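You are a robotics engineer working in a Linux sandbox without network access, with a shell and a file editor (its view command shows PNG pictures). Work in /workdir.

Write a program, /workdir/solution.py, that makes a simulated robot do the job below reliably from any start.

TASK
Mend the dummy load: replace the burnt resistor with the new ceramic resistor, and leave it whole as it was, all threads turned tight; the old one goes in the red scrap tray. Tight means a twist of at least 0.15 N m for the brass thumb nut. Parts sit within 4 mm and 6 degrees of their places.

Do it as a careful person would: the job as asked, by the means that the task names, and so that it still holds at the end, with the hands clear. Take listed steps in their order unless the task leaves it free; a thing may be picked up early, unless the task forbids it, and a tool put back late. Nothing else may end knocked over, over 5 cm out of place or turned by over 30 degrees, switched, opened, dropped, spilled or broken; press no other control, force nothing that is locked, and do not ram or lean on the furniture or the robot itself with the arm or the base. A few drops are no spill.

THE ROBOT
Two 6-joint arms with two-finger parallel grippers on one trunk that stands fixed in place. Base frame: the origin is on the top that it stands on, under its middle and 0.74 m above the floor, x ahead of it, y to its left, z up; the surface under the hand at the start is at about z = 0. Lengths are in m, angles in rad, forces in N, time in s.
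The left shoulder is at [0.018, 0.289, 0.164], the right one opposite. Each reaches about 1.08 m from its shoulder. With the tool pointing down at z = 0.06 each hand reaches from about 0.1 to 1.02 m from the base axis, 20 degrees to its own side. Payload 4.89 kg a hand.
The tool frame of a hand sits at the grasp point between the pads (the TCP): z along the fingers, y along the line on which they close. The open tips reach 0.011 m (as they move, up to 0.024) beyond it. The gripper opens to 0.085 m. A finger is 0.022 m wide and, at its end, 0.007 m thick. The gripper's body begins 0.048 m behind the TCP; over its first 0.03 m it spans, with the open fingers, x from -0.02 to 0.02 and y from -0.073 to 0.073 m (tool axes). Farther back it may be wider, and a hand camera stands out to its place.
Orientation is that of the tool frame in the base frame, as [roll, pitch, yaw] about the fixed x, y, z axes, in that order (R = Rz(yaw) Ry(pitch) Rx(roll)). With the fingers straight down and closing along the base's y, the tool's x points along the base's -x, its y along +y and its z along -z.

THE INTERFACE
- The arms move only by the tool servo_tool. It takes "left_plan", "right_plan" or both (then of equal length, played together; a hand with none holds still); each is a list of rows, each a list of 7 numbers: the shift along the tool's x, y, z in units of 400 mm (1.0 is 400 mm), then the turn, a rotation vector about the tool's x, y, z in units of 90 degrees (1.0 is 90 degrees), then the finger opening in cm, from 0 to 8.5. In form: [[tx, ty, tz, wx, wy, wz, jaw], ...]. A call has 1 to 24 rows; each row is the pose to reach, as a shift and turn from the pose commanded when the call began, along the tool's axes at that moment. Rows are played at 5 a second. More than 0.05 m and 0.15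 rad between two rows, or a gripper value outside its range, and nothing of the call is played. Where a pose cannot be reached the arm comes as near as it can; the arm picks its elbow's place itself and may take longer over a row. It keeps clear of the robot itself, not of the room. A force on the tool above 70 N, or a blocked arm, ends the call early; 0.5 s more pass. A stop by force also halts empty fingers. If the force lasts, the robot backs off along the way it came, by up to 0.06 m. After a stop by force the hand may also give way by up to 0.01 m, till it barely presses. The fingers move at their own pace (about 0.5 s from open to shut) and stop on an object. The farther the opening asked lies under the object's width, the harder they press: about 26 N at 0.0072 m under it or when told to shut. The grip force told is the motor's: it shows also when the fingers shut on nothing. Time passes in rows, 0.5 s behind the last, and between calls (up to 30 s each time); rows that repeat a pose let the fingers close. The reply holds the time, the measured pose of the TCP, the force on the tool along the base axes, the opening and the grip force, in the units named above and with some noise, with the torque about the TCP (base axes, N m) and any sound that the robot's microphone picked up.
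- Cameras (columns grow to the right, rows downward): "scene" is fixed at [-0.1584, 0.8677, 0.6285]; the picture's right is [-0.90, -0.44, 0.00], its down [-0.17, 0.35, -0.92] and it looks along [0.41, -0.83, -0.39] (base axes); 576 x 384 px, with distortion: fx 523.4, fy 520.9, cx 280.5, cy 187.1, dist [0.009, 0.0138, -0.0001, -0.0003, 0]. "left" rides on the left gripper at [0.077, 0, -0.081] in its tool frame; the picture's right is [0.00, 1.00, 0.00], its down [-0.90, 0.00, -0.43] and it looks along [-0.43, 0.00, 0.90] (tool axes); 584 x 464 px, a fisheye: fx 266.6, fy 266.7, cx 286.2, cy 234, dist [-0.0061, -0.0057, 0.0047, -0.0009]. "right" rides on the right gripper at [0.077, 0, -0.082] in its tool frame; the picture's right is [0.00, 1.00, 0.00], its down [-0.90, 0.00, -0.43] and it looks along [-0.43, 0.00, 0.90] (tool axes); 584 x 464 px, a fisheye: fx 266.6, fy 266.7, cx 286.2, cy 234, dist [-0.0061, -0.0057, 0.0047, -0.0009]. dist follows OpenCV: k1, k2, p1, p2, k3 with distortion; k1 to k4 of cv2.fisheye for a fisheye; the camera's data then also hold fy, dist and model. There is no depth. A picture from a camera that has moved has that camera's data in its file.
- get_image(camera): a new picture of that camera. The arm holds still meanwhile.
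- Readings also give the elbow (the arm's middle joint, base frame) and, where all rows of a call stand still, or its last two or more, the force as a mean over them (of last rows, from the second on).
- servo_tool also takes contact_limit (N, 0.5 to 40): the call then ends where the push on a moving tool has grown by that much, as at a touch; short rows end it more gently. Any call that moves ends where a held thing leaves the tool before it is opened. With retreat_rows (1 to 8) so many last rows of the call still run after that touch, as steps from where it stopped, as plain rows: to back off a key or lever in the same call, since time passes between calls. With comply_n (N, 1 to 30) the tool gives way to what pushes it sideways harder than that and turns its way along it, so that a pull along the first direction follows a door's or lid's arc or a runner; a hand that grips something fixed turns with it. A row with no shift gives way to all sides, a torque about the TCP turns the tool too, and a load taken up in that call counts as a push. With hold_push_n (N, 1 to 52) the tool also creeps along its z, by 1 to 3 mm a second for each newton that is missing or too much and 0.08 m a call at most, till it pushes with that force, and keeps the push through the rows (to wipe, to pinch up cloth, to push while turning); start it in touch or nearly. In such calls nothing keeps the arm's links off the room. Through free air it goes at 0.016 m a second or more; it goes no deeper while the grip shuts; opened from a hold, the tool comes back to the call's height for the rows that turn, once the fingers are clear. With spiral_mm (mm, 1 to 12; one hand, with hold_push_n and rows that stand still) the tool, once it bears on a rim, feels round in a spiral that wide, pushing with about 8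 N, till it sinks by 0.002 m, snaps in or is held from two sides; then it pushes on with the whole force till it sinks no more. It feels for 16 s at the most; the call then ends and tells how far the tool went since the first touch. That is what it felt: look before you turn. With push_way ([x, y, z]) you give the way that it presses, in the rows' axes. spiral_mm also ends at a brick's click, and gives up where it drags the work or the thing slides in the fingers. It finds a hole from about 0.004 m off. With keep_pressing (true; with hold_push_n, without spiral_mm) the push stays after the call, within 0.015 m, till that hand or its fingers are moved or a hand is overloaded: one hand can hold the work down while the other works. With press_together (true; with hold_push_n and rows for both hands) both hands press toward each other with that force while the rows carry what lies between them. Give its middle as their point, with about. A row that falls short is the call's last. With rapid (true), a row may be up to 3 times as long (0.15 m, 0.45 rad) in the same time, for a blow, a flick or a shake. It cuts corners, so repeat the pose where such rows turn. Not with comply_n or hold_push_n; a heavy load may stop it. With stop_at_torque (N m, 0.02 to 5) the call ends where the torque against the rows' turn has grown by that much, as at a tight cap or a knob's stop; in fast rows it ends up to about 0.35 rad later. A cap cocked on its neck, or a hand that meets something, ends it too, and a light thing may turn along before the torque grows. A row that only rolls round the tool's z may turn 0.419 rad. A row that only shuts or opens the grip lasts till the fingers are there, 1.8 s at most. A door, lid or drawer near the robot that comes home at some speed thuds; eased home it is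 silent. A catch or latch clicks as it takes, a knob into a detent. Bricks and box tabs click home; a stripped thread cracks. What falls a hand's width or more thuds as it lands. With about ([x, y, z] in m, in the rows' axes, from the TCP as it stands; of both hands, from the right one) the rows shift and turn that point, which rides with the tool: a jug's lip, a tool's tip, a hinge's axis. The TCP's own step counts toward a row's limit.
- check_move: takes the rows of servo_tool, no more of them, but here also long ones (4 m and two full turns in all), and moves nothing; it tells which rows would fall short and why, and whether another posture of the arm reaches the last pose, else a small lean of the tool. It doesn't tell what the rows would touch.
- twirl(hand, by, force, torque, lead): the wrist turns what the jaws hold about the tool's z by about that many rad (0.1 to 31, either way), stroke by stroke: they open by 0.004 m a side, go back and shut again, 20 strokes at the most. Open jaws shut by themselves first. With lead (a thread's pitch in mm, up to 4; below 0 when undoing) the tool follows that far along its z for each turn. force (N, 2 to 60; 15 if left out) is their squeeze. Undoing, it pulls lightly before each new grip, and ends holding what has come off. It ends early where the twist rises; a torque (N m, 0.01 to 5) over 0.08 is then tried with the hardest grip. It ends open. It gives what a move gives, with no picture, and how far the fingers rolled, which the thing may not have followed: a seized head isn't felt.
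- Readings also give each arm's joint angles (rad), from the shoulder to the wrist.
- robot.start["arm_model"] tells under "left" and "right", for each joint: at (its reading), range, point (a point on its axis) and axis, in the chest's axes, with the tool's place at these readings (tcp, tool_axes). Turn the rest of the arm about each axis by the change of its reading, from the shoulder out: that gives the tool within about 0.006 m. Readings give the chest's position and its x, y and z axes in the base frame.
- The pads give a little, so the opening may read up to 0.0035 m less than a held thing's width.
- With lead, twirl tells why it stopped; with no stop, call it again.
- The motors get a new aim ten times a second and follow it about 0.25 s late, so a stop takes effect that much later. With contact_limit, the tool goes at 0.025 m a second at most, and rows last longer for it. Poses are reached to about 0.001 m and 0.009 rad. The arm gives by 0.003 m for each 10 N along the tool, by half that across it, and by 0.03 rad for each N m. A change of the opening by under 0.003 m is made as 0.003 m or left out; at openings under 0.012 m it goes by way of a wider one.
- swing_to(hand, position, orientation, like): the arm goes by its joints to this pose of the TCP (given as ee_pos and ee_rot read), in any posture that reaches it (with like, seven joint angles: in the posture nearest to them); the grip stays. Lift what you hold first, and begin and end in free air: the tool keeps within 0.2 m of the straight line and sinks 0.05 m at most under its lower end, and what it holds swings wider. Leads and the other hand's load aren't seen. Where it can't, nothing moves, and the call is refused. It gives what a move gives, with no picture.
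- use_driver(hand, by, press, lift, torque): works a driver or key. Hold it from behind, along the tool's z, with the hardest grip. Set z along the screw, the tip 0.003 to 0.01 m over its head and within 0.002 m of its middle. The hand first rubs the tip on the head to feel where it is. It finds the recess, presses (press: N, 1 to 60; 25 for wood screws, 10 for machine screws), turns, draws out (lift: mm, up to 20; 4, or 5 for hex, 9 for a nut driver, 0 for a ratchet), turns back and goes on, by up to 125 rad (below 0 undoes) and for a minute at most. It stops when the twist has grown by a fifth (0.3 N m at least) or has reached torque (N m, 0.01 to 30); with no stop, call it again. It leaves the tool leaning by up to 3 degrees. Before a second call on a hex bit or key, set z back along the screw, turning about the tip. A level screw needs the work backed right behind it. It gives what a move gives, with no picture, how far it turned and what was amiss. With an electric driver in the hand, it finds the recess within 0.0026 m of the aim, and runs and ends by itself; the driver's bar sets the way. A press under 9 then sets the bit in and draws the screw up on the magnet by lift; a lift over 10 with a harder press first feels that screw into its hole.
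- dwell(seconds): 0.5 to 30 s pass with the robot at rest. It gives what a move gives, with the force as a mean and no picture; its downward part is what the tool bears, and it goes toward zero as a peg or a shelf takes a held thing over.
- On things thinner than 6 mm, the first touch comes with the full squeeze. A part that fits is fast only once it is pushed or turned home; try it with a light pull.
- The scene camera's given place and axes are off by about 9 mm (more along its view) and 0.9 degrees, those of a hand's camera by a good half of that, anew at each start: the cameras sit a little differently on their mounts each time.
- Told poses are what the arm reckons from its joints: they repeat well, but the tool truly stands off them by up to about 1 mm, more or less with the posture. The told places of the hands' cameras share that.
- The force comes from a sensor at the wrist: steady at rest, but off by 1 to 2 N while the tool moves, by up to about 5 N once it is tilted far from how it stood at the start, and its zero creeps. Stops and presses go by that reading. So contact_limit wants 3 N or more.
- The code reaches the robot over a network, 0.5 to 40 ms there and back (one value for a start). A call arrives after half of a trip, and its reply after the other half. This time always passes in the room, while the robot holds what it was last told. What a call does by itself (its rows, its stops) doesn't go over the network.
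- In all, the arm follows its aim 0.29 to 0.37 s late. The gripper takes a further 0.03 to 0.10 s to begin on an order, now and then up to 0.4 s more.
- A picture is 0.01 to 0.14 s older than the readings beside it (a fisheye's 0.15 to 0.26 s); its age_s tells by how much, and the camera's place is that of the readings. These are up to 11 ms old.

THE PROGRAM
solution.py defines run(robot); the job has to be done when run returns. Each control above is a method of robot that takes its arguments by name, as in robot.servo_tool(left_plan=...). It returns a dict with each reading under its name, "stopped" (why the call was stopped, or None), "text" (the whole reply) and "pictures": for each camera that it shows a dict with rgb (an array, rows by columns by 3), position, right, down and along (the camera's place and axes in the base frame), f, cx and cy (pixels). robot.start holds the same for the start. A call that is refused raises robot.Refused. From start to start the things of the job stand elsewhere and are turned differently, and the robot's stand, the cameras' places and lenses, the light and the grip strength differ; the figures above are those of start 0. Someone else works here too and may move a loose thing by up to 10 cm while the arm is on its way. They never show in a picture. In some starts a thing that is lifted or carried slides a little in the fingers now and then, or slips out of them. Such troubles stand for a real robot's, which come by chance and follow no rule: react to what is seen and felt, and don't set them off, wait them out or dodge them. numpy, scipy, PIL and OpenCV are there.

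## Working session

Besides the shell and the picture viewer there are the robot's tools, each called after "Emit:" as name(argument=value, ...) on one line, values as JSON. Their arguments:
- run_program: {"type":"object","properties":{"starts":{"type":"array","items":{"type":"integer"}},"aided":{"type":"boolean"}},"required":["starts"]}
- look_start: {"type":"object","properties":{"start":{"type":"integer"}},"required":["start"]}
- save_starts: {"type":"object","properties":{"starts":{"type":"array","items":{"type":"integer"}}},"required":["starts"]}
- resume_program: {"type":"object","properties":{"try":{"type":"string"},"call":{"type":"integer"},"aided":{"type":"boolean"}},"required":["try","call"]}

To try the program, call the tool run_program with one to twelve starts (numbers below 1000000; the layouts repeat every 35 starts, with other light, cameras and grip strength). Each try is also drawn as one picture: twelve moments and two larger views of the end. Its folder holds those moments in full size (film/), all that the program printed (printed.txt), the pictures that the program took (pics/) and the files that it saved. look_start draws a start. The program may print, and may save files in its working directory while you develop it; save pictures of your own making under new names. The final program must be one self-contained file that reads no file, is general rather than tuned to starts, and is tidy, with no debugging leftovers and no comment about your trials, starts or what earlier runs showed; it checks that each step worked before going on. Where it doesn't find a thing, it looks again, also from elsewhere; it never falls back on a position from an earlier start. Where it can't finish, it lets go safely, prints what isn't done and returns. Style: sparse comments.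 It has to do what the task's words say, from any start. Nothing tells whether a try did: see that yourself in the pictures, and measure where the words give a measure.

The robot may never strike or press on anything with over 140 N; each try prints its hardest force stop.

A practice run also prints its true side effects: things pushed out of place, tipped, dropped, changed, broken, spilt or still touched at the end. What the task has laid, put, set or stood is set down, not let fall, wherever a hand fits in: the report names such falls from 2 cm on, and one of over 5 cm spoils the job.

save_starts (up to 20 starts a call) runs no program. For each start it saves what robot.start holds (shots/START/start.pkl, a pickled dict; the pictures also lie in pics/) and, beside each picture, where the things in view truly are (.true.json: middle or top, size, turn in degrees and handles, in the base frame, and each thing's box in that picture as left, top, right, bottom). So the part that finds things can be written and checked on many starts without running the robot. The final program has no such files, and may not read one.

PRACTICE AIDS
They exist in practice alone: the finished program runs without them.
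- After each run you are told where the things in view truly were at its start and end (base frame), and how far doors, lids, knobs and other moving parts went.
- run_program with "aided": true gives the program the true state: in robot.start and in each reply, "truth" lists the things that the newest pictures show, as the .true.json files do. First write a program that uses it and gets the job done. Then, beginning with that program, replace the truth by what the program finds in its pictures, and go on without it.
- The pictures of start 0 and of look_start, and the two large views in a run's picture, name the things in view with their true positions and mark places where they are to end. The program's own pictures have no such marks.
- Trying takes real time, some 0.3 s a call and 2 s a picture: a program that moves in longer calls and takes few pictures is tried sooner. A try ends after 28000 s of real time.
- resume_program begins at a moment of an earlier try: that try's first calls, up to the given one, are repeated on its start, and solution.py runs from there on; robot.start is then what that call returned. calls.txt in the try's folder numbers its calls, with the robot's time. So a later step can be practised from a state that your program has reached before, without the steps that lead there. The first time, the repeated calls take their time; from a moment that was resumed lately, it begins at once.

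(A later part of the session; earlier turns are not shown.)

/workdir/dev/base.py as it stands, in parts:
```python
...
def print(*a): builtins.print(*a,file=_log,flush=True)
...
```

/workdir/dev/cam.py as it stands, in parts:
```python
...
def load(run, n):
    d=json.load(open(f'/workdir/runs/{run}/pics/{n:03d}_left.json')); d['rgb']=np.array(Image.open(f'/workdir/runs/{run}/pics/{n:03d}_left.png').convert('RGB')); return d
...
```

```bash
cd /workdir && cat dev/p1_vision.py
```

```text
"""Mend the dummy load with the right hand, guided by that hand's camera and force sensor."""
import cv2
import numpy as np
from scipy.optimize import least_squares
from scipy.spatial.transform import Rotation

HAND, SPARE = 'right', 'left'
FLIP = np.array([-1.0, 1.0, -1.0])      # tool axes to hand axes: z up, the camera on the -x side
SHOULDER = np.array([0.018, -0.289])
CAMERA_BACK = 0.077
WRIST_RANGE = 2.88

BOARD_Z = 0.01
BOARD_TINT = np.array([-0.37, -0.16])   # log(R/G), log(B/G)
STUDS = (-0.064, 0.064)
POCKETS = (-0.038, 0.0, 0.038)
STUD_TOP = 0.078
THREAD = 0.006
PITCH = 0.001
TIGHT, TIGHT_ENOUGH = 0.23, 0.18
TRAVEL_HEIGHT = 0.125

RED, YELLOW, LIGHT = (1, -1, 0), (1, 0, -1), (0.33, 0.34, 0.33)
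UP = np.array([0, 0, 1.0])
X, Y, Z, ROLL, TILT, YAW = range(6)
FLAT = (X, Y, YAW)


class Failure(Exception):
    """A step cannot be finished."""


class Setback(Exception):
    """A step went wrong and may be tried again."""


def frame(x=0.0, y=0.0, z=0.0, roll=0.0, tilt=0.0, yaw=0.0):
    pose = np.eye(4)
    pose[:3, :3] = Rotation.from_euler('xyz', [roll, tilt, yaw]).as_matrix()
    pose[:3, 3] = x, y, z
    return pose


def numbers(pose):
    return np.r_[pose[:3, 3], Rotation.from_matrix(pose[:3, :3]).as_euler('xyz')]


def between(first, second):
    return np.linalg.inv(first) @ second


def carry(pose, points):
    return np.asarray(points, float) @ pose[:3, :3].T + pose[:3, 3]


def heading(pose):
    return np.arctan2(pose[1, 0], pose[0, 0])


def apart(first, second):
    return np.linalg.norm(first[:2, 3] - second[:2, 3])


def wrap(angle, period=2 * np.pi):
    return (angle + period / 2) % period - period / 2


def ramp(value, low, high):
    return np.clip((value - low) / (high - low), 0, 1)


def lattice(xs, ys, z):
    return np.stack(np.broadcast_arrays(np.asarray(xs)[:, None], np.asarray(ys)[None, :], z), -1)


def finger_reach(opening):
    return np.interp(opening, [0.025, 0.04, 0.056, 0.07, 0.085], [0.0235, 0.0225, 0.02, 0.017, 0.011])


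# An edge sample is a row of six vectors: point, tangent, way out, two face normals, colour weights.
def edge_rows(points, *vectors):
    return np.stack(np.broadcast_arrays(points, *[np.asarray(v, float) for v in vectors]), 1)


def box_edges(box, colour, step=0.002):
    middle, half, unit, rows = np.array(box[:3]), np.array(box[3:]), np.eye(3), []
    for k in range(3):
        i, j = (k + 1) % 3, (k + 2) % 3
        count = max(1, int(2 * half[k] / step) - 1)
        line = middle + np.outer((np.arange(count) - (count - 1) / 2) * step, unit[k])
        for a in (unit[i], -unit[i]):
            for b in (unit[j], -unit[j]):
                rows.append(edge_rows(line + (a + b) * half, unit[k], a + b, a, b, colour))
    return np.vstack(rows)


def rectangle_edges(middle, half, colour, sense=1, step=0.002):
    """A level rectangle that is always seen from above; sense -1 makes it a hole."""
    unit, rows = np.eye(3), []
    for k in range(2):
        count = max(1, int(2 * half[k] / step - 0.5))
        line = middle + np.outer((np.arange(count) - (count - 1) / 2) * step, unit[k])
        for way in (unit[1 - k], -unit[1 - k]):
            rows.append(edge_rows(line + way * half[1 - k], unit[k], sense * way, UP, -UP, colour))
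    return np.vstack(rows)


def circle(count):
    angle = np.arange(count) * 2 * np.pi / count
    return np.stack([np.cos(angle), np.sin(angle), 0 * angle], 1)


def circle_edges(x, radius, colour, sense=1):
    radial = circle(int(radius * 5000) + 5)
    return edge_rows(radial * radius + [x, 0, 0], np.cross(UP, radial), sense * radial, UP, -UP, colour)


class Part:
    """A thing's model. Its origin is the middle of its top face; the fingers close along its y."""

    def __init__(self, name, size, tint, outline=RED, marks=(), seat=0.0, grip=0.0, jaw=0.0):
        self.name, self.size, self.tint, self.seat, self.grip, self.jaw = name, np.array(size), tint, seat, grip, jaw
        self.box = np.r_[0, 0, -size[2] / 2, self.size / 2]
        self.edges = np.vstack(([box_edges(self.box, outline)] if outline else []) + list(marks))


NUT_RIM = circle_edges(0, 0.0123, YELLOW)
SLOTS = np.vstack([rectangle_edges((0.008 * k - 0.044, y, 0), (0.0015, 0.007), LIGHT, -1, 0.003)
                   for k in range(12) for y in (-0.015, 0.015)])
NUT = Part('thumb nut', (0.024, 0.024, 0.014), 'brass', None, [NUT_RIM, circle_edges(0, 0.003, (0.6, 0.4, 0), -1)],
           seat=0.076, grip=0.012, jaw=0.034)
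HOOD = Part('hood', (0.158, 0.056, 0.03), 'pale', RED, [SLOTS], seat=0.062, grip=0.0, jaw=0.072)
BAR = Part('clamp bar', (0.144, 0.016, 0.009), 'orange', RED, [circle_edges(x, 0.00375, RED, -1) for x in STUDS],
           seat=0.058, grip=0.017, jaw=0.03)
RESISTOR = Part('new resistor', (0.016, 0.04, 0.017), 'pale', (1, -0.8, 0), seat=0.049, grip=0.012, jaw=0.052)
BURNT = Part('burnt resistor', (0.016, 0.04, 0.017), 'dark', (0.5, -1, 0), seat=0.049, grip=0.012, jaw=0.052)
TRAY = Part('scrap tray', (0.076, 0.086, 0.024), 'red')
SINK = Part('dummy load', (0.17, 0.096, 0.032), 'solid', seat=0.032)

# The load's origin lies on the board under its middle, with x through the studs.
FRAMES = np.vstack([rectangle_edges((x, 0, 0.0367), (0.0113, 0.0234), (1, 0.3, -1)) for x in POCKETS])


def crosses(eye, points, boxes):
    """Tells for each point whether a box lies between it and the eye."""
    if len(boxes) == 0:
        return np.zeros(len(points), bool)
    boxes = np.asarray(boxes, float)[None]
    way = (points - eye)[:, None] + 1e-12
    low, high = (boxes[..., :3] - boxes[..., 3:] - eye) / way, (boxes[..., :3] + boxes[..., 3:] - eye) / way
    enter, leave = np.minimum(low, high).max(2), np.maximum(low, high).min(2)
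    return ((enter < leave) & (enter < 1)).any(1)


class Camera:
    """What is learnt about the hand camera: its offset on the mount and its colour balance."""

    def __init__(self):
        self.offset = np.eye(4)
        self.gain = np.ones(3, np.float32)

    def balance(self, view):
        rgb = view.smooth[view.tint('board') > 0.5] / self.gain
        if len(rgb) > 3000:
            red, blue = np.exp(BOARD_TINT - np.median(np.log(rgb[:, ::2] / rgb[:, 1:2]), 0))
            self.gain = np.array([red, 1, blue], np.float32) * 100 / np.median(rgb[:, 1])


class View:
    """One fisheye picture with the hand's pose and opening."""

    def __init__(self, picture, camera, hand, opening):
        self.picture, self.camera, self.hand, self.opening = picture, camera, hand, opening
        self.rgb = picture['rgb'].astype(np.float32) * camera.gain
        self.smooth = cv2.GaussianBlur(self.rgb, (0, 0), 0.9)
        left, _, right = np.linalg.svd(np.array([picture[k] for k in ('right', 'down', 'along')]).T)
        self.mount = np.eye(4)
        self.mount[:3, :3], self.mount[:3, 3] = left @ right, picture['position']

    @property
    def eye(self):
        return (self.mount @ self.camera.offset)[:3, 3]

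    def project(self, points):
        pose, lens = self.mount @ self.camera.offset, self.picture
        local = (points - pose[:3, 3]) @ pose[:3, :3]
        radius = np.hypot(local[..., 0], local[..., 1]) + 1e-12
        angle = np.arctan2(radius, local[..., 2])
        scale = angle * np.polyval(np.r_[np.asarray(lens['dist'])[::-1], 1], angle ** 2) / radius
        return local[..., :2] * scale[..., None] * [lens['f'], lens['fy']] + [lens['cx'], lens['cy']]

    def sees(self, points):
        pixel, lens = self.project(points), self.picture
        inside = (pixel > 4).all(-1) & (pixel < np.array(self.rgb.shape[1::-1]) - 5).all(-1)
        inside &= np.linalg.norm(pixel - [lens['cx'], lens['cy']], axis=-1) < 1.05 * lens['f']
        half, tip = self.opening / 2 - 0.001, finger_reach(self.opening) + 0.002
        fingers = [(0, side * (half + 0.05), 0.05 - tip, 0.013, 0.05, 0.05) for side in (-1, 1)]
        to_hand = np.linalg.inv(self.hand)
        hidden = crosses(carry(to_hand, self.eye), carry(to_hand, points).reshape(-1, 3),
                         fingers + [(0, 0, 0.08, 0.025, 0.1, 0.035)])
        return inside & ~hidden.reshape(inside.shape)

    def sample(self, image, points):
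        pixel = self.project(points).astype(np.float32)
        return cv2.remap(image, pixel[..., 0], pixel[..., 1], cv2.INTER_LINEAR)

    def tint(self, name):
        """How well each pixel fits a colour, from 0 to 1."""
        rgb = self.smooth + 2
        red, blue, light = np.log(rgb[..., 0] / rgb[..., 1]), np.log(rgb[..., 2] / rgb[..., 1]), rgb[..., 1]
        plain = ramp(abs(red), 0.17, 0.11)
        return {
            'board': lambda: ramp(red, -0.23, -0.31) * ramp(blue, 0.02, -0.04) * ramp(light, 15, 25),
            'green': lambda: ramp(red, -0.1, -0.18) * ramp(light, 12, 22),
            'brass': lambda: ramp(red, 0.42, 0.32) * ramp(red, -0.1, -0.02) * np.maximum(
                ramp(blue, -0.25, -0.45), ramp(blue, -0.06, -0.14) * ramp(self.picture['rgb'][..., 0], 235, 250)),
            'orange': lambda: ramp(red, 0.25, 0.4) * ramp(red + 2 * blue, 0.4, 0.2),
            'red': lambda: ramp(red, 0.4, 0.6) * ramp(red + 2 * blue, 0.2, 0.4),
            'pale': lambda: plain * ramp(abs(blue), 0.25, 0.15) * ramp(light, 50, 75),
            'solid': lambda: 1 - self.tint('green'),
            'dark': lambda: ramp(abs(red), 0.28, 0.18) * ramp(light, 75, 55),
        }[name]().astype(np.float32)

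    def find_edges(self, edges, pose, reach, blinds=()):
        """Looks across each visible edge for the steepest step in its colour, within reach pixels."""
        eye = carry(np.linalg.inv(pose), self.eye)
        facing = np.einsum('nkj,nj->nk', edges[:, 3:5], eye - edges[:, 0]) > 0
        edges = edges[facing[:, 0] != facing[:, 1]]
        edges = edges[self.sees(carry(pose, edges[:, 0])) & ~crosses(eye, edges[:, 0], blinds)]
        if len(edges) == 0:
            return np.zeros((0, 3)), np.zeros((0, 2)), np.zeros((0, 2)), np.zeros(0, bool)
        pixel, ahead, out = (self.project(carry(pose, edges[:, 0] + 1e-4 * way))
                             for way in (0, edges[:, 1], edges[:, 2]))
        along = (ahead - pixel) / (np.linalg.norm(ahead - pixel, axis=1, keepdims=True) + 1e-12)
        normal = along[:, ::-1] * [1, -1]
        normal *= np.sign(((out - pixel) * normal).sum(1, keepdims=True))
        steps = np.arange(-reach - 1.5, reach + 1.6, 0.5)
        profile = 0
        for aside in (-1, 0, 1):
            spots = ((pixel + aside * along)[:, None] + steps[:, None] * normal[:, None]).astype(np.float32)
            colours = cv2.remap(self.rgb, spots[..., 0], spots[..., 1], cv2.INTER_CUBIC)
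            profile = profile + np.einsum('nsc,nc->ns', colours, edges[:, 5]) / 3
        drop = profile[:, :-4] + profile[:, 1:-3] - profile[:, 3:-1] - profile[:, 4:]
        best, rows = drop[:, 1:-1].argmax(1) + 1, np.arange(len(edges))
        before, peak, after = (drop[rows, best + k] for k in (-1, 0, 1))
        shift = steps[best + 2] + 0.25 * np.clip((before - after) / (before - 2 * peak + after - 1e-6), -2, 2)
        return edges[:, 0], pixel + shift[:, None] * normal, normal, peak > 12


def fit(views, edges, pose, free=FLAT, reaches=(5, 3, 2, 1.5), blinds=(), calibrate=False):
    """Moves the pose along its free axes till the edges lie on the pictures; gives it and the share that does."""
    camera, free, share = views[0].camera, list(free), 0.0
    for reach in reaches:
        found = [view.find_edges(edges, pose, reach, blinds) for view in views]
        if sum(strong.sum() for *_, strong in found) < 12:
            return pose, 0.0
        offset = camera.offset

        def moved(values):
            change = np.zeros(6)
            change[free] = values[1:len(free) + 1]
            if calibrate:
                camera.offset = offset @ frame(*values[-6:])
            return pose @ frame(*change)

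        def misses(values):
            trial = moved(values)
            gaps = [((view.project(carry(trial, points)) - pixel) * normal).sum(1)[strong]
                    for view, (points, pixel, normal, strong) in zip(views, found)]
            return np.r_[np.concatenate(gaps) + 1000 * values[0], 2000 * values[0], 20 * values[1:]]

        result = least_squares(misses, np.zeros(1 + len(free) + 6 * calibrate), loss='cauchy',
                               f_scale=reach / 4, x_scale='jac', max_nfev=15)
        pose = moved(result.x)
        share = (abs(result.fun[:-len(result.x)]) < 0.9).sum() / sum(len(points) for points, *_ in found)
    return pose, share


def mean_over(image, mask):
    return cv2.filter2D(image, -1, (mask / mask.sum()).astype(np.float32))


def candidates(view, part, z, ground='green', cell=0.002):
    """Poses at height z where the part's colour fills its outline, with the ground around it; best first."""
    size = part.size
    xs, ys = (np.arange(-reach, reach, cell) + middle for reach, middle in zip((0.3, 0.46), view.eye))
    points = lattice(xs, ys, z)
    seen = view.sees(points)
    own = view.sample(view.tint(part.tint), points) * seen
    around = view.sample(view.tint(ground), points) * seen if ground else 1 - own
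    span = int((np.hypot(*size[:2]) / 2 + 0.016) / cell)
    grid = lattice(*[np.arange(-span, span + 1) * cell] * 2, 0.0)
    best, turn = np.full(own.shape, -1.0), np.zeros(own.shape)
    for yaw in [0.0] if part is NUT else np.linspace(0, np.pi, 36, endpoint=False):
        local = abs(carry(frame(yaw=-yaw), grid)[..., :2])
        beyond = local - size[:2] / 2
        gap = np.linalg.norm(local, axis=-1) - size[0] / 2 if part is NUT else beyond.max(-1)
        ring, ends = (gap > 0.003) & (gap < 0.012), beyond[..., 0] > beyond[..., 1]
        score = mean_over(own, ramp(gap, 0, -cell)) * np.minimum(mean_over(around, ring & ends),
                                                                 mean_over(around, ring & ~ends))
        turn[score > best] = yaw
        best = np.maximum(best, score)
    found = []
    while len(found) < 5 and best.max() > 0.3:
        i, j = np.unravel_index(best.argmax(), best.shape)
        found.append((frame(xs[i], ys[j], z, yaw=turn[i, j]), best[i, j]))
        best[np.hypot(*(points[..., :2] - points[i, j, :2]).transpose(2, 0, 1)) < max(size[:2]) * 0.8] = 0
    return found


def calibrate(views, hood):
    """Finds the camera's offset and the hood's pose together: first by the nuts, then by the slots."""
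    camera, sightings = views[0].camera, []
    for view in views:
        nuts = [pose for pose, _ in candidates(view, NUT, hood[2, 3] + 0.011, None)]
        for x in STUDS:
            stud = hood @ frame(x, 0, 0.011)
            near = [nut for nut in nuts if apart(nut, stud) < 0.03]
            rim = carry(stud, circle(8) * 0.018)
            if near and view.sees(rim).all():
                sightings.append((view, np.array([x, 0, 0.011]), view.project(near[0][:3, 3])))
    if len(sightings) < 6:
        return hood, 0.0
    offset = camera.offset

    def misses(values):
        camera.offset = offset @ frame(*values[3:])
        pose = hood @ frame(values[0], values[1], yaw=values[2])
        return np.concatenate([view.project(carry(pose, point)) - pixel for view, point, pixel in sightings])

    values = least_squares(misses, np.zeros(6), loss='soft_l1', x_scale='jac').x
    camera.offset = offset @ frame(*values[3:])
    hood = hood @ frame(values[0], values[1], yaw=values[2])
    return fit(views, SLOTS, hood, (X, Y, Z, YAW), (4, 3, 3, 2, 1.5, 1.5), calibrate=True)
```

```bash
cd /workdir && cat dev/p2_job.py
```

```text
def gripper_points(opening):
    """Points on the outside of the fingers, the gripper's body and its camera, in hand axes."""
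    tip, half, points = finger_reach(opening), opening / 2, []
    for height in np.arange(0, 0.081, 0.008):
        thick = np.interp(height, [0.018, 0.03, 0.045, 0.075], [0.008, 0.018, 0.033, 0.05])
        wide = np.interp(height, [0.025, 0.06], [0.011, 0.02])
        ys = np.linspace(half, min(half + thick, 0.073), 4)
        points.append(lattice([-wide, 0, wide], np.r_[ys, -ys], height - tip).reshape(-1, 3))
    points.append(lattice(np.linspace(-0.1, -0.04, 5), np.linspace(-0.02, 0.02, 4), 0.058).reshape(-1, 3))
    return np.vstack(points)


class Arm:
    """One arm. Goals are (x, y, z, roll, tilt, yaw) of the hand; yaw counts whole turns of the wrist."""

    def __init__(self, robot, side):
        self.robot, self.side = robot, side
        self.read(robot.start)
        self.aim, self.jaw = self.at.copy(), min(self.opening, 0.085)

    def read(self, reply):
        def get(name):
            return np.array(reply[f'{self.side}_{name}'], float)

        self.pose = frame(*get('ee_pos'), *get('ee_rot')) @ np.diag([*FLIP, 1])
        self.force, self.twist, self.opening = get('ft_force'), float(get('moment')[2]), float(get('opening'))
        joints = get('joint angles') * (1 if self.side == 'right' else -1)
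        self.at, self.wrist = numbers(self.pose), joints[6]
        self.at[YAW] = joints[0] - joints[6] + wrap(self.at[YAW] - joints[0] + joints[6])

    def play(self, steps, **options):
        rows = [[*map(float, np.r_[shift * FLIP / 0.4, turn * FLIP / (np.pi / 2)]), 100 * self.jaw]
                for shift, turn in steps]
        reply = self.robot.servo_tool(**{f'{self.side}_plan': rows}, **options)
        self.read(reply)
        return reply['stopped']

    def move(self, goal, jaw=None, step=0.045, still=0, **options):
        """Goes straight to the goal; tells whether a touch ended the move."""
        self.jaw = self.jaw if jaw is None else jaw
        start, change = self.aim, np.asarray(goal, float) - self.aim
        count = max(1, int(np.ceil(max(np.linalg.norm(change[:3]) / step, np.linalg.norm(change[3:]) / 0.14))))
        path = [start + change * min(k / count, 1) for k in range(1, count + still + 1)]
        for piece in np.array_split(path, (len(path) + 21) // 22):
            shifts = [between(frame(*self.aim), frame(*point)) for point in piece]
            stop = self.play([(s[:3, 3], Rotation.from_matrix(s[:3, :3]).as_rotvec()) for s in shifts], **options)
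            if stop:
                weight = change * [1, 1, 1, 1e-3, 1e-3, 1e-3]
                self.aim = start + change * np.clip((self.at - start) @ weight / (change @ weight + 1e-12), 0, 1)
                self.judge(stop)
                return True
            self.aim = piece[-1]
        return False

    def judge(self, stop):
        if 'as much as was asked' not in stop:
            if 'left the tool' not in stop:
                self.aim = self.at.copy()
            raise Setback(stop)

    def rise(self, height, **options):
        return self.move(self.aim + [0, 0, height, 0, 0, 0], **options)

    def steer(self, goal, **options):
        """Goes to the goal from where the hand is measured to be, which takes out the arm's slack."""
        return self.move(self.aim + goal - self.at, **options)

    def settle(self, goal):
        for _ in range(3):
            if (abs(goal - self.at) < [0.00016, 0.00016, 0.0005, 0.003, 0.003, 0.002]).all():
                break
            self.steer(goal)

    def spin(self, angle, lead=0.0, pace=0.41, **options):
        """Rolls the hand about its own axis, rising by lead for each turn to the left."""
        count, before = int(np.ceil(abs(angle) / pace)), self.at[YAW]
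        angles = angle * np.arange(1, count + 1) / count
        stop = self.play([(UP * a * lead / (2 * np.pi), UP * a) for a in angles], **options)
        angle = self.at[YAW] - before if stop else angle
        self.aim = numbers(frame(*self.aim) @ frame(z=angle * lead / (2 * np.pi), yaw=angle))
        self.aim[YAW] = self.at[YAW] + wrap(self.aim[YAW] - self.at[YAW])
        return angle

    def grip(self, jaw):
        self.move(self.aim, jaw, still=1)
        return self.opening

    def wait(self, seconds=0.5):
        self.read(self.robot.dwell(seconds=seconds))


def wrist_middle(point):
    return np.arctan2(*(np.asarray(point[:2]) - SHOULDER)[::-1])


def hand_goal(pose):
    goal = numbers(pose)
    goal[YAW] = wrist_middle(goal) + wrap(goal[YAW] - wrist_middle(goal))
    return goal


def turned_near(pose, yaw, period=np.pi):
    """The same place, turned by whole periods to the heading nearest to yaw."""
    return pose @ frame(yaw=yaw + wrap(heading(pose) - yaw, period) - heading(pose))


class Job:
    def __init__(self, robot):
        self.robot, self.arm, self.camera = robot, Arm(robot, HAND), Camera()
        self.board = BOARD_Z
        self.load = None
        self.fitted = {HOOD, BAR}
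        self.lying = {}         # the last known poses of loose things, by part and number
        self.held = None        # the part, its pose in the hand, and a picture of that
        self.pocket = None

    # Moving and looking

    def travel(self, goal, jaw=None):
        arm, height = self.arm, self.board + TRAVEL_HEIGHT
        if arm.aim[Z] < height - 0.01:
            arm.rise(height - arm.aim[Z], step=0.025)
        goal = np.array(goal, float)
        goal[Z] = max(goal[Z], height)
        arm.move(goal, jaw)

    def picture(self):
        self.arm.wait()
        picture = self.robot.get_image(camera=HAND)['pictures'][HAND]
        return View(picture, self.camera, self.arm.pose, self.arm.opening)

    def look_down(self, pose, yaw=None):
        """A picture with the camera straight over the pose."""
        yaw = heading(self.load) if yaw is None else yaw
        self.travel(hand_goal(frame(*pose[:2, 3], yaw=yaw) @ frame(CAMERA_BACK)))
        return self.picture()

    def surveys(self):
        x, y = (0.33, 0.08) if self.load is None else self.load[:2, 3]
        for dx, dy, z, yaw in ((0.04, 0, 0.29, 0), (0.02, -0.2, 0.27, 0), (0.02, 0.2, 0.27, 0),
                               (-0.06, 0, 0.27, 1.5), (0.08, 0, 0.35, 0)):
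            self.travel((x + dx, y + dy, self.board + z, 0, 0, yaw))
            yield self.picture()

    def seat(self, part, x=0.0):
        return self.load @ frame(x, 0, part.seat)

    def load_boxes(self):
        boxes = [SINK.box + [0, 0, SINK.seat, 0, 0, 0], (0, 0, 0.02, 0.104, 0.013, 0.012)]
        boxes += [part.box + [0, 0, part.seat, 0, 0, 0] for part in self.fitted]
        boxes += [RESISTOR.box + [x, 0, RESISTOR.seat, 0, 0, 0] for x in POCKETS]
        return boxes + [(x, 0, 0.06, *[0.013 if HOOD in self.fitted else 0.003] * 2, 0.018) for x in STUDS]

    def on_load(self, pose):
        return (abs(between(self.load, pose)[:2, 3]) < [0.104, 0.048]).all()

    def clearance(self, hand, opening, key=None):
        """The least gap between the gripper and the known things around it."""
        points = carry(hand, gripper_points(opening))
        things = [(self.load, box) for box in self.load_boxes()]
        things += [(pose, other[0].box) for other, pose in self.lying.items() if other != key]
        return min((abs(carry(np.linalg.inv(pose), points) - box[:3]) - box[3:]).max(1).min() for pose, box in things)

    # Finding things

    def find_load(self):
        for view in self.surveys():
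            self.camera.balance(view)
            view = View(view.picture, self.camera, view.hand, view.opening)
            nuts = [pose for pose, score in candidates(view, NUT, self.board + NUT.seat, None) if score > 0.5]
            for hood, _ in candidates(view, HOOD, self.board + HOOD.seat, None):
                if all(any(apart(nut, hood @ frame(x)) < 0.015 for nut in nuts) for x in STUDS):
                    if self.calibrate_on(turned_near(hood, wrist_middle(hood[:2, 3]) + 0.5)):
                        return
        raise Failure('the dummy load was not found')

    def calibrate_on(self, hood):
        views = []
        for turn, ahead, height, tilt in ((-1, 0.05, 0.095, -0.35), (-1, 0.06, 0.065, 0), (-1, 0, 0.065, 0.45),
                                          (1, 0.06, 0.065, 0), (0, 0, 0.065, 0), (0, 0.07, 0.065, 0)):
            self.travel(hand_goal(hood @ frame(yaw=turn * np.pi / 2) @ frame(ahead, 0, height, tilt=-tilt)))
            views.append(self.picture())
        hood, share = calibrate(views, hood)
        if share < 0.7:
            self.camera.offset = np.eye(4)
            return False
        self.load = hood @ frame(z=-HOOD.seat)
        self.board = self.load[2, 3]
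        return True

    def measure_load(self, view, guess):
        if HOOD in self.fitted:
            hood, share = fit([view], HOOD.edges, guess @ frame(z=HOOD.seat), reaches=(4, 3, 2, 1.5))
            return hood @ frame(z=-HOOD.seat), share / 0.55
        blinds = [box for box in self.load_boxes()[2:]]
        load, share = fit([view], FRAMES, guess, blinds=blinds)
        return load, share / 0.65

    def track_load(self):
        """Measures the load's place anew from above, and searches for it if it has gone."""
        for guess in self.guesses(SINK, self.seat(SINK)):
            guess = turned_near(guess, heading(self.load)) @ frame(z=-SINK.seat)
            view = self.look_down(guess, heading(guess))
            load, quality = self.measure_load(view, guess)
            if quality >= 1:
                self.load = load
                return view
        raise Failure('the dummy load was lost from sight')

    def guesses(self, part, last):
        if last is not None:
            yield last
        for view in self.surveys():
            for pose, _ in candidates(view, part, self.board + part.size[2])[:3]:
                if part is SINK or not self.on_load(pose):
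                    yield pose

    def inspect(self, part, guess):
        """The pose of a part that stands on the board near the guess, or None."""
        for _ in range(3):
            view = self.look_down(guess)
            near = [pose for pose, _ in candidates(view, part, self.board + part.size[2])
                    if apart(pose, guess) < 0.12 and not self.on_load(pose)]
            for pose in sorted(near, key=lambda pose: apart(pose, guess)):
                starts = [pose, pose @ frame(yaw=np.pi / 2)] if part is TRAY else [pose]
                pose, share = max((fit([view], part.edges, start, (X, Y) if part is NUT else FLAT, (8, 5, 3, 2, 1.5))
                                   for start in starts), key=lambda result: result[1])
                if share > 0.65:
                    break
            else:
                return None
            if apart(pose, guess) < 0.015:
                break
            guess = pose
        return pose

    def find(self, part, number=0):
        for guess in self.guesses(part, self.lying.get((part, number))):
            pose = self.inspect(part, guess)
            if pose is not None:
                self.lying[part, number] = pose
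                return pose
        raise Failure(f'the {part.name} was not found')

    def find_nut_on(self, x):
        """The pose of the nut on that stud, or None."""
        guess = self.seat(NUT, x)
        view = self.look_down(guess)
        for pose, _ in candidates(view, NUT, guess[2, 3], None):
            if apart(pose, guess) < 0.02:
                pose, share = fit([view], NUT_RIM, turned_near(pose, heading(guess), 1e-6), (X, Y), (8, 5, 3, 2))
                if share > 0.6:
                    return pose
        return None

    def free_spot(self, part):
        """A pose on bare board, near the load, with room for the part and the hand."""
        view, cell = next(self.surveys()), 0.004
        for other in (RESISTOR, TRAY):
            for pose, score in candidates(view, other, self.board + other.size[2])[:1]:
                if score > 0.5 and not self.on_load(pose) and (other, 0) not in self.lying:
                    self.lying[other, 0] = pose
        grid = lattice(np.arange(-0.32, 0.32, cell), np.arange(-0.2, 0.2, cell), 0.0)
        points = carry(self.load, grid)
        bare = (view.sample(cv2.GaussianBlur(view.tint('board'), (0, 0), 1.5), points) > 0.5) & view.sees(points)
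        room = cv2.distanceTransform(np.pad(bare, 1).astype(np.uint8), cv2.DIST_L2, 5)[1:-1, 1:-1] * cell
        room = cv2.erode(room, np.ones((int(part.size[0] / cell) | 1, int((part.jaw + 0.01) / cell) | 1), np.uint8))
        cost = np.hypot(grid[..., 0], grid[..., 1]) + 8 * np.maximum(0.028 - room, 0)
        cost += 2 * np.maximum(points[..., 0] - self.load[0, 3] - 0.04, 0) + 10 * (room < 0.006)
        for index in np.argsort(cost, axis=None)[:1500:3]:
            i, j = np.unravel_index(index, cost.shape)
            pose = self.load @ frame(*grid[i, j, :2], part.size[2])
            if cost[i, j] < 10 and self.clearance(pose @ frame(z=part.grip), part.jaw) > 0.008:
                return pose
        raise Failure(f'there is no room for the {part.name}')

    # Taking and putting

    def come_down(self, goal, gap):
        """Comes down to gap over the goal, taking out the slack on the way; tells whether it met something."""
        arm, above = self.arm, np.array([0, 0, 1.0, 0, 0, 0])
        if arm.move(goal + above * (gap + 0.006), step=0.005, contact_limit=5):
            return True
        if arm.steer(goal + above * (gap + 0.003), step=0.002, contact_limit=5):
            return True
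        return arm.steer(goal + above * gap, step=0.002, contact_limit=5)

    def close_on(self, part, hand, width):
        """Brings the open fingers round a part and shuts them."""
        arm = self.arm
        self.travel(hand, width + part.jaw - part.size[1])
        if self.come_down(hand, 0.0):
            arm.rise(0.02, step=0.01)
            raise Setback(f'the fingers met something at the {part.name}')
        arm.settle(hand)
        if abs(arm.grip(0.0) - width + 0.001) > 0.003:
            arm.grip(width + part.jaw - part.size[1])
            raise Setback(f'the {part.name} was not between the fingers')

    def take(self, part, pose, across=False):
        hand = hand_goal(pose @ frame(z=part.grip, yaw=np.pi / 2 * across))
        self.close_on(part, hand, part.size[X if across else Y])
        self.hold(part, pose)

    def hold(self, part, pose):
        inside = numbers(between(self.arm.pose, pose))
        self.held = part, frame(inside[X], 0, inside[Z], 0, inside[TILT], np.round(inside[YAW] / np.pi * 2) * np.pi / 2)
        self.note('grasp', self.picture())

    def note(self, tag, view):
        pass

    def lift(self, height):
        """Draws the held part straight up, by touch."""
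        if self.arm.rise(height, step=0.005, contact_limit=5):
            raise Setback(f'the {self.held[0].name} does not come free')

    def release(self, spare=None):
        part = self.held[0]
        self.arm.grip(self.arm.opening + (spare or part.jaw - part.size[1]))
        self.held = None

    def lower(self, pose, gap):
        """Lowers the held part by touch from gap over the pose; gives how far above the pose it came to rest."""
        arm = self.arm
        goal = hand_goal(pose @ np.linalg.inv(self.held[1]))
        self.travel(goal + [0, 0, gap + 0.006, 0, 0, 0])
        self.note('over', self.picture())
        if not self.come_down(goal, gap):
            arm.settle(goal + [0, 0, gap, 0, 0, 0])
            arm.rise(-gap - 0.004, step=0.001, contact_limit=4)
        return arm.at[Z] - goal[Z]

    def park(self, spot, number=0):
        part = self.held[0]
        left = self.lower(spot, 0.004)
        self.release()
        self.lying[part, number] = spot

    def take_loose(self, part, number=0):
        pose = self.find(part, number)
        for across in (False, True) if part is RESISTOR else (False,):
            width = part.size[X if across else Y]
            if part is NUT:
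                options = [frame(*pose[:3, 3], yaw=heading(self.load) - k * np.pi / 6) for k in range(7)]
            else:
                options = [turned_near(pose, yaw - np.pi / 2 * across) for yaw in (0.4, heading(self.load))]
            for option in options:
                hand = option @ frame(z=part.grip, yaw=np.pi / 2 * across)
                if self.clearance(hand, width + part.jaw - part.size[1], (part, number)) > 0.003:
                    spot = self.free_spot(part) if across else None
                    self.take(part, option, across)
                    del self.lying[part, number]
                    self.lift(0.008)
                    if across:
                        self.park(spot @ frame(yaw=-np.pi / 2))
                        return self.take_loose(part)
                    return
        raise Failure(f'there is no room for the fingers round the {part.name}')

    # Threads

    def wind_back(self, nut, sense):
        """With open fingers, turns the wrist to the end of its range and shuts them on the nut again."""
        arm = self.arm
        arm.grip(NUT.jaw)
        arm.spin(arm.wrist - sense * WRIST_RANGE)
        arm.settle(np.r_[nut + UP * NUT.grip, 0, 0, arm.at[YAW]])
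        if abs(arm.grip(0.0) - 0.0235) > 0.003:
            arm.grip(NUT.jaw)
            raise Setback('the thumb nut was not between the fingers')

    def grip_nut(self, nut, sense):
        hand = np.r_[nut + UP * NUT.grip, 0, 0, wrist_middle(nut) - sense * (WRIST_RANGE - 0.1)]
        self.close_on(NUT, hand, NUT.size[1])

    def comes_free(self):
        arm = self.arm
        arm.wait()
        bearing, start = arm.force[Z], arm.aim
        for height in (0.002, 0.012):
            arm.rise(height, step=0.002, still=3, contact_limit=5)
            if arm.force[Z] - bearing < -3:
                arm.move(start, step=0.002)
                return False
        return True

    def undo_nut(self, number):
        arm, spot = self.arm, self.free_spot(NUT)
        pose = self.find_nut_on(STUDS[number])
        if pose is None:
            raise Setback('the thumb nut is not on its stud')
        nut, turns = pose[:3, 3].copy(), 0.0
        self.grip_nut(nut, 1)
        while turns < 11:
            turn = arm.spin(arm.wrist + WRIST_RANGE, PITCH) / (2 * np.pi)
            turns += turn
            nut[Z] = min(nut[Z] + turn * PITCH, pose[2, 3] + THREAD + 0.0005)
            if turns > THREAD / PITCH + 0.3 and self.comes_free():
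                self.hold(NUT, arm.pose @ frame(z=-NUT.grip))
                self.park(turned_near(spot, heading(spot)), number)
                return
            self.wind_back(nut, 1)
        raise Failure('a thumb nut does not come off')

    def tighten(self, x):
        arm = self.arm
        pose = self.find_nut_on(x)
        if pose is None:
            raise Setback('the thumb nut is not on its stud')
        nut, turned, twist = pose[:3, 3] + UP * THREAD, 0.0, 0.0
        self.grip_nut(nut, -1)
        arm.rise(-0.0008)
        while turned < 2 * np.pi * 10:
            arm.wait()
            slack = arm.twist
            while arm.wrist < WRIST_RANGE - 0.1:
                if twist < 0.04:
                    turned -= arm.spin(arm.wrist - WRIST_RANGE, PITCH, stop_at_torque=0.06)
                else:
                    turned -= arm.spin(-np.clip((TIGHT - twist) * 1.2, 0.05, 0.15), PITCH, 0.05)
                arm.wait()
                twist = arm.twist - slack
                self.note(f'twist {turned / 6.283:.2f} {twist:.3f} {slack:.3f}', None)
                if twist > TIGHT:
                    arm.grip(NUT.jaw)
                    return
            nut[Z] = pose[2, 3] + max(THREAD - turned / (2 * np.pi) * PITCH, 0)
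            self.wind_back(nut, -1)
        raise Failure('a thumb nut does not get tight')

    # The steps

    def make_room(self):
        spare = Arm(self.robot, SPARE)
        spare.move((0.42, spare.aim[Y], max(spare.aim[Z], 0.36), 0, 0, 0))
        spare.move((0.25, 0.62, 0.36, 0, 0, 0.6))

    def take_off(self, part):
        spot = self.free_spot(part)
        view = self.track_load()
        pose, share = fit([view], part.edges, self.seat(part), reaches=(4, 3, 2, 1.5))
        self.take(part, pose)
        self.lift(STUD_TOP - part.seat + 0.013)
        self.fitted.discard(part)
        self.park(spot)

    def pocket_lights(self, view):
        patch = lattice([-0.005, 0.005], np.linspace(-0.012, 0.012, 7), 0.0)
        return [np.median(view.sample(view.smooth[..., 1], carry(self.seat(RESISTOR, x), patch))) for x in POCKETS]

    def scrap_burnt(self):
        lights = self.pocket_lights(self.track_load())
        self.note(f'lights {lights}', None)
        self.pocket = POCKETS[int(np.argmin(lights))]
        self.take(BURNT, self.seat(BURNT, self.pocket))
        self.lift(0.01)
        tray = self.find(TRAY)
        self.lower(turned_near(tray, 0.6) @ frame(z=0.004 + BURNT.size[2] - TRAY.size[2]), 0.004)
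        self.release(0.007)

    def fit_resistor(self):
        self.take_loose(RESISTOR)
        self.track_load()
        left = self.lower(self.seat(RESISTOR, self.pocket), 0.008)
        self.note(f'left {left:.4f}', None)
        self.release()

    def put_on(self, part):
        self.track_load()
        self.take_loose(part)
        left = self.lower(self.seat(part), STUD_TOP - part.seat + (0.011 if part is BAR else 0.004))
        self.note(f'left {left:.4f}', None)
        self.release()
        if part is HOOD:
            self.studs = self.load
        self.fitted.add(part)

    def fit_nut(self, number):
        self.take_loose(NUT, number)
        left = self.lower(self.seat(NUT, STUDS[number]) @ frame(z=THREAD), 0.012)
        self.note(f'left {left:.4f}', None)
        self.release()
        self.tighten(STUDS[number])

    def steps(self):
        return [('making room', self.make_room), ('finding the load', self.find_load),
                ('undoing the first nut', lambda: self.undo_nut(0)),
                ('undoing the second nut', lambda: self.undo_nut(1)),
                ('taking the hood off', lambda: self.take_off(HOOD)),
                ('taking the clamp bar off', lambda: self.take_off(BAR)),
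                ('scrapping the burnt resistor', self.scrap_burnt),
                ('fitting the new resistor', self.fit_resistor),
                ('putting the clamp bar on', lambda: self.put_on(BAR)),
                ('putting the hood on', lambda: self.put_on(HOOD)),
                ('fitting the first nut', lambda: self.fit_nut(0)),
                ('fitting the second nut', lambda: self.fit_nut(1)),
                ('the last look', lambda: next(self.surveys()))]


def run(robot):
    job = Job(robot)
    for name, step in job.steps():
        job.note('STEP ' + name, None)
        step()
```

```bash
cd /workdir && cat dev/vt.py dev/pk.py dev/e2.py; ls runs | tail -20; nproc
```

```text
from p1_vision import *
import pickle,time
from PIL import Image
np.set_printoptions(linewidth=200,suppress=True,precision=2)
def V(path,cam,opening=0.085):
    d=pickle.load(open('/workdir/runs/'+path+'.pkl','rb'))
    H=np.eye(4); H[:3,:3]=d['R']*FLIP; H[:3,3]=d['p']
    v=View(d['pic'],cam,H,d.get('opening',opening)); v.truth=d['truth']; return v
def CAM(st):
    c=Camera()
    for i in range(2): c.balance(V(f'009_start{st}/v00',c))
    return c
def draw(v,edges,pose,reach=1.5,blinds=(),zoom=3,size=600):
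    P,px,n,s=v.find_edges(edges,pose,reach,blinds); uv=v.project(carry(pose,P))
    c=(uv.max(0)+uv.min(0))/2; z=min(8,size/((uv.max(0)-uv.min(0)).max()+30))
    M=np.array([[z,0,size/2-z*c[0]],[0,z,size/2-z*c[1]]]); im=cv2.warpAffine(np.clip(v.rgb*1.3,0,255).astype(np.uint8),M,(size,size),flags=cv2.INTER_CUBIC)
    for a,b,k,m in zip(uv,px,s,n):
        ok=k and abs((a-b)@m)<0.9
        cv2.circle(im,tuple(np.round((M@np.r_[a,1])*16).astype(int)),20,(0,255,255) if ok else (255,0,255),-1,cv2.LINE_AA,4)
    return im
def sheet(ims,cols,f='/tmp/a.png'):
    while len(ims)%cols: ims.append(ims[0]*0)
    Image.fromarray(np.vstack([np.hstack(ims[i:i+cols]) for i in range(0,len(ims),cols)])).save(f)
def mm(p): n=numbers(p); return np.r_[n[:3]*1000,np.degrees(n[3:])]
import sys,pickle
from PIL import Image, ImageDraw
out,cols,scale=sys.argv[1],int(sys.argv[2]),float(sys.argv[3]); fs=sys.argv[4:]
w,h=int(584*scale),int(464*scale)
W=Image.new('RGB',(w*cols,h*((len(fs)+cols-1)//cols)))
for k,f in enumerate(fs):
    j=Image.fromarray(pickle.load(open(f+'.pkl','rb'))['pic']['rgb']).resize((w,h),Image.LANCZOS); ImageDraw.Draw(j).text((2,2),f[-28:],fill=(255,255,0))
    W.paste(j,((k%cols)*w,(k//cols)*h))
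W.save(out)

def run(robot):
    import pickle
    log=open('log.txt','w')
    def L(*a): print(*a,file=log,flush=True)
    job=Job(robot); job.make_room(); arm=job.arm
    arm.move((0.37,0.08,0.3,0,0,np.pi/2)); arm.move((0.37,0.08,0.16,0,0,np.pi/2))
    def rows(goals):
        out=[]
        for g in goals:
            s=between(frame(*arm.aim),frame(*g)); out.append([*map(float,np.r_[s[:3,3]*FLIP/0.4,Rotation.from_matrix(s[:3,:3]).as_rotvec()*FLIP/(np.pi/2)]),5.0])
        return out
    R={}
    for x in np.arange(0.14,0.5,0.04):
        for y in np.arange(-0.3,0.51,0.05):
            r=robot.check_move(right_plan=rows([(x,y,0.135,0,0,np.pi/2),(x,y,0.036,0,0,np.pi/2)]))
            R[round(x,2),round(y,2)]={k:v for k,v in r.items() if k!='pictures'}
    pickle.dump(R,open('reach.pkl','wb'))
    for ax in (0,1,2):
        out=[]
        for d in [1]*15+[-1]*15:
            g=arm.aim.copy(); g[ax]+=d*0.00015; arm.move(g); out.append(np.r_[arm.aim-arm.at]*1000)
        L('axis',ax); L(np.round(np.array(out).T,1).tolist())
    out=[]
    for i in range(10):
        arm.move(arm.aim); out.append(np.r_[arm.aim-arm.at]*1000)
    L('still'); L(np.round(np.array(out).T,1).tolist())
    r=robot.servo_tool(right_plan=[[0,0,0,0,0,0,5]]); L(r['text'])
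    old=arm.read
    arm.read=lambda r:(old(r),L(r['text']))
    arm.move((0.24,0.2,0.135,0,0,np.pi/2)); arm.move((0.18,0.25,0.135,0,0,np.pi/2))
002_start1
004_start0
005_start0
006_start0
007_start0
008_start0
009_start0
009_start1
009_start21
009_start34
009_start4
009_start7
010_start0
011_start0
012_start0
013_start0
014_start0
014_start14
014_start21
015_start0
2
```

View /workdir/start0/pics/000_scene.png

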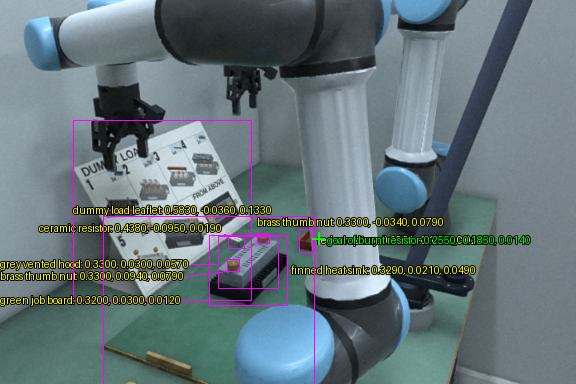

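```bash
cd /workdir && python -c "
import pickle
R=pickle.load(open('runs/015_start0/reach.pkl','rb'))
import collections
xs=sorted({k[0] for k in R}); ys=sorted({k[1] for k in R})
for x in xs:
    s=''
    for y in ys:
        t=R[x,y]['text']
        s+= '.' if 'every row' in t else 'O' if 'other arm' in t else 'B' if 'body' in t or 'itself' in t else '?'
    print(x,s)
print(ys)
for k in [(0.18,0.1),(0.22,0.15),(0.3,0.3),(0.14,-0.3),(0.46,0.45)]:
    print(k,R[k]['text'])
"; tail -n 50 runs/015_start0/log.txt | grep -v '^\[' | cut -c1-400 | tail -n 24; python -c "
import pickle,glob
d=pickle.load(open(sorted(glob.glob('/workdir/shots/*/start.pkl'))[0],'rb'))
import json
print(json.dumps(d['arm_model'])[:2500])"
```

```text
0.14 BBB.....OOOOOOOOO
0.18 BB......OOOOOOOOO
0.22 BB......OOOOOOOOO
0.26 B..........OOOOOO
0.3 ............OOOOO
0.34 .............OOOO
0.38 ...............??
0.42 ...............??
0.46 ..............???
[np.float64(-0.3), np.float64(-0.25), np.float64(-0.2), np.float64(-0.15), np.float64(-0.1), np.float64(-0.05), np.float64(-0.0), np.float64(0.05), np.float64(0.1), np.float64(0.15), np.float64(0.2), np.float64(0.25), np.float64(0.3), np.float64(0.35), np.float64(0.4), np.float64(0.45), np.float64(0.5)]
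(0.18, 0.1) right hand would fall short: row 1 (row 1: the arm would meet the other arm; short by 0.062 m and 0.0 rad; another posture of the arm reaches the last pose)
(0.22, 0.15) right hand would fall short: row 1 (row 1: the arm would meet the other arm; short by 0.047 m and 0.0 rad; another posture of the arm reaches the last pose)
(0.3, 0.3) right hand would fall short: row 1, 2 (row 1: the arm would meet the other arm; short by 0.029 m and 0.0 rad; another posture of the arm reaches the last pose)
(0.14, -0.3) right hand would fall short: row 1, 2 (row 1: the arm would meet the robot's body; short by 0.067 m and 0.0 rad; no clear posture reaches the last pose from here; it does with the tool turned by [-0.524, 0.0, 0.0] rad about the base axes)
(0.46, 0.45) right hand would fall short: row 1, 2 (row 1: joint 3 at its end (1 is at the shoulder); short by 0.06 m and 0.0 rad; no clear posture reaches the last pose from here; it does with the tool turned by [0.524, 0.0, 0.0] rad about the base axes)
right joints allow a turn about the tool's z of: [3.491, -2.443]
chest position: [0.0001, 0.0001, 0.164]
chest axes: [[1.0, 0.0, 0.0], [0.0, 1.0, 0.0], [0.0, 0.0, 1.0]]
time_s: 102.5
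left_ee_pos: [0.2494, 0.6198, 0.3594]
left_ee_rot: [-3.14, 0.0, -2.541]
left_ft_force: [0.1, -0.2, 0.0]
left_moment: [0.05, -0.01, -0.02]
left_opening: 0.0852
left_gripper_force: 0.0
left_joint angles: [-1.321, -0.606, 0.0, 1.95, 1.344, 1.569, -0.721]
left_elbow: [0.007, 0.184, 0.5141]
right_ee_pos: [0.2651, 0.1764, 0.1404]
right_ee_rot: [-3.141, 0.002, -1.572]
right_ft_force: [0.1, -0.3, -0.3]
right_moment: [0.06, 0.01, 0.0]
right_opening: 0.0852
right_gripper_force: 0.1
right_joint angles: [1.025, 0.396, 0.0, 1.632, 2.032, 1.569, -0.545]
right_elbow: [0.1391, -0.276, 0.556]
right hand out of reach, approached as far as the arm can: row 1 (row 1: the arm would meet the other arm; short by 0.039 m and 0.0 rad)
right joints allow a turn about the tool's z of: [3.491, -2.443]
chest position: [0.0001, 0.0001, 0.164]
chest axes: [[1.0, 0.0, 0.0], [0.0, 1.0, 0.0], [0.0, 0.0, 1.0]]
{"left": {"at": [0.31294, 0.16232, 0.0, 1.55998, 1.72142, 1.57062, 0.31311], "range": [[-2.96706, 2.96706], [-1.65806, 1.95477], [0.0, 0.0], [0.03491, 2.86234], [-1.15192, 4.76475], [-2.96706, 2.96706], [-3.05433, 3.05433]], "point": [[0.06, 0.42, 0.0], [0.0175, 0.2887, 0.0], [0.0175, 0.2887, 0.0], [0.1232, 0.3922, 0.4194], [0.4919, 0.2729, 0.3603], [0.4528, 0.152, 0.3603], [0.5478, 0.1213, 0.2602]], "axis": [[0.0, 0.0, -1.0], [0.3079, 0.9514, 0.0], [0.0, 0.0, 0.0], [0.3079, 0.9514, 0.0], [-0.3079, -0.9514, 0.0], [0.9514, -0.3079, -0.0009], [0.0009, -0.0002, 1.0]], "slides": [false, false, false, false, false, false, false], "tcp": [0.5477, 0.1213, 0.1182], "tool_axes": [[-1.0, -0.0001, 0.0009], [-0.0001, 1.0, 0.0002], [-0.0009, 0.0002, -1.0]]}, "right": {"at": [-0.13648, -0.02356, 0.0, 1.75371, 1.7298, 1.57097, -0.13666], "range": [[-2.96706, 2.96706], [-1.65806, 1.95477], [0.0, 0.0], [0.03491, 2.86234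], [-1.15192, 4.76475], [-2.96706, 2.96706], [-3.05433, 3.05433]], "point": [[0.06, -0.42, 0.0], [0.0788, -0.2833, 0.0], [0.0788, -0.2833, 0.0], [0.051, -0.4117, 0.4249], [0.4344, -0.4643, 0.3627], [0.4517, -0.3385, 0.3627], [0.5508, -0.3521, 0.2627]], "axis": [[0.0, 0.0, 1.0], [0.136, 0.9907, 0.0], [0.0, 0.0, 0.0], [0.136, 0.9907, 0.0], [-0.136, -0.9907, 0.0], [-0.9907, 0.136, 0.0003], [-0.0004, -0.0001, -1.0]], "slides": [false, false, false, false, false, false, false], "tcp": [0.5507, -0.3522, 0.1207], "tool_axes": [[-1.0, -0.0002, 0.0004], [-0.0002, 1.0, -0.0001], [-0.0004, -0.0001, -1.0]]}}
```

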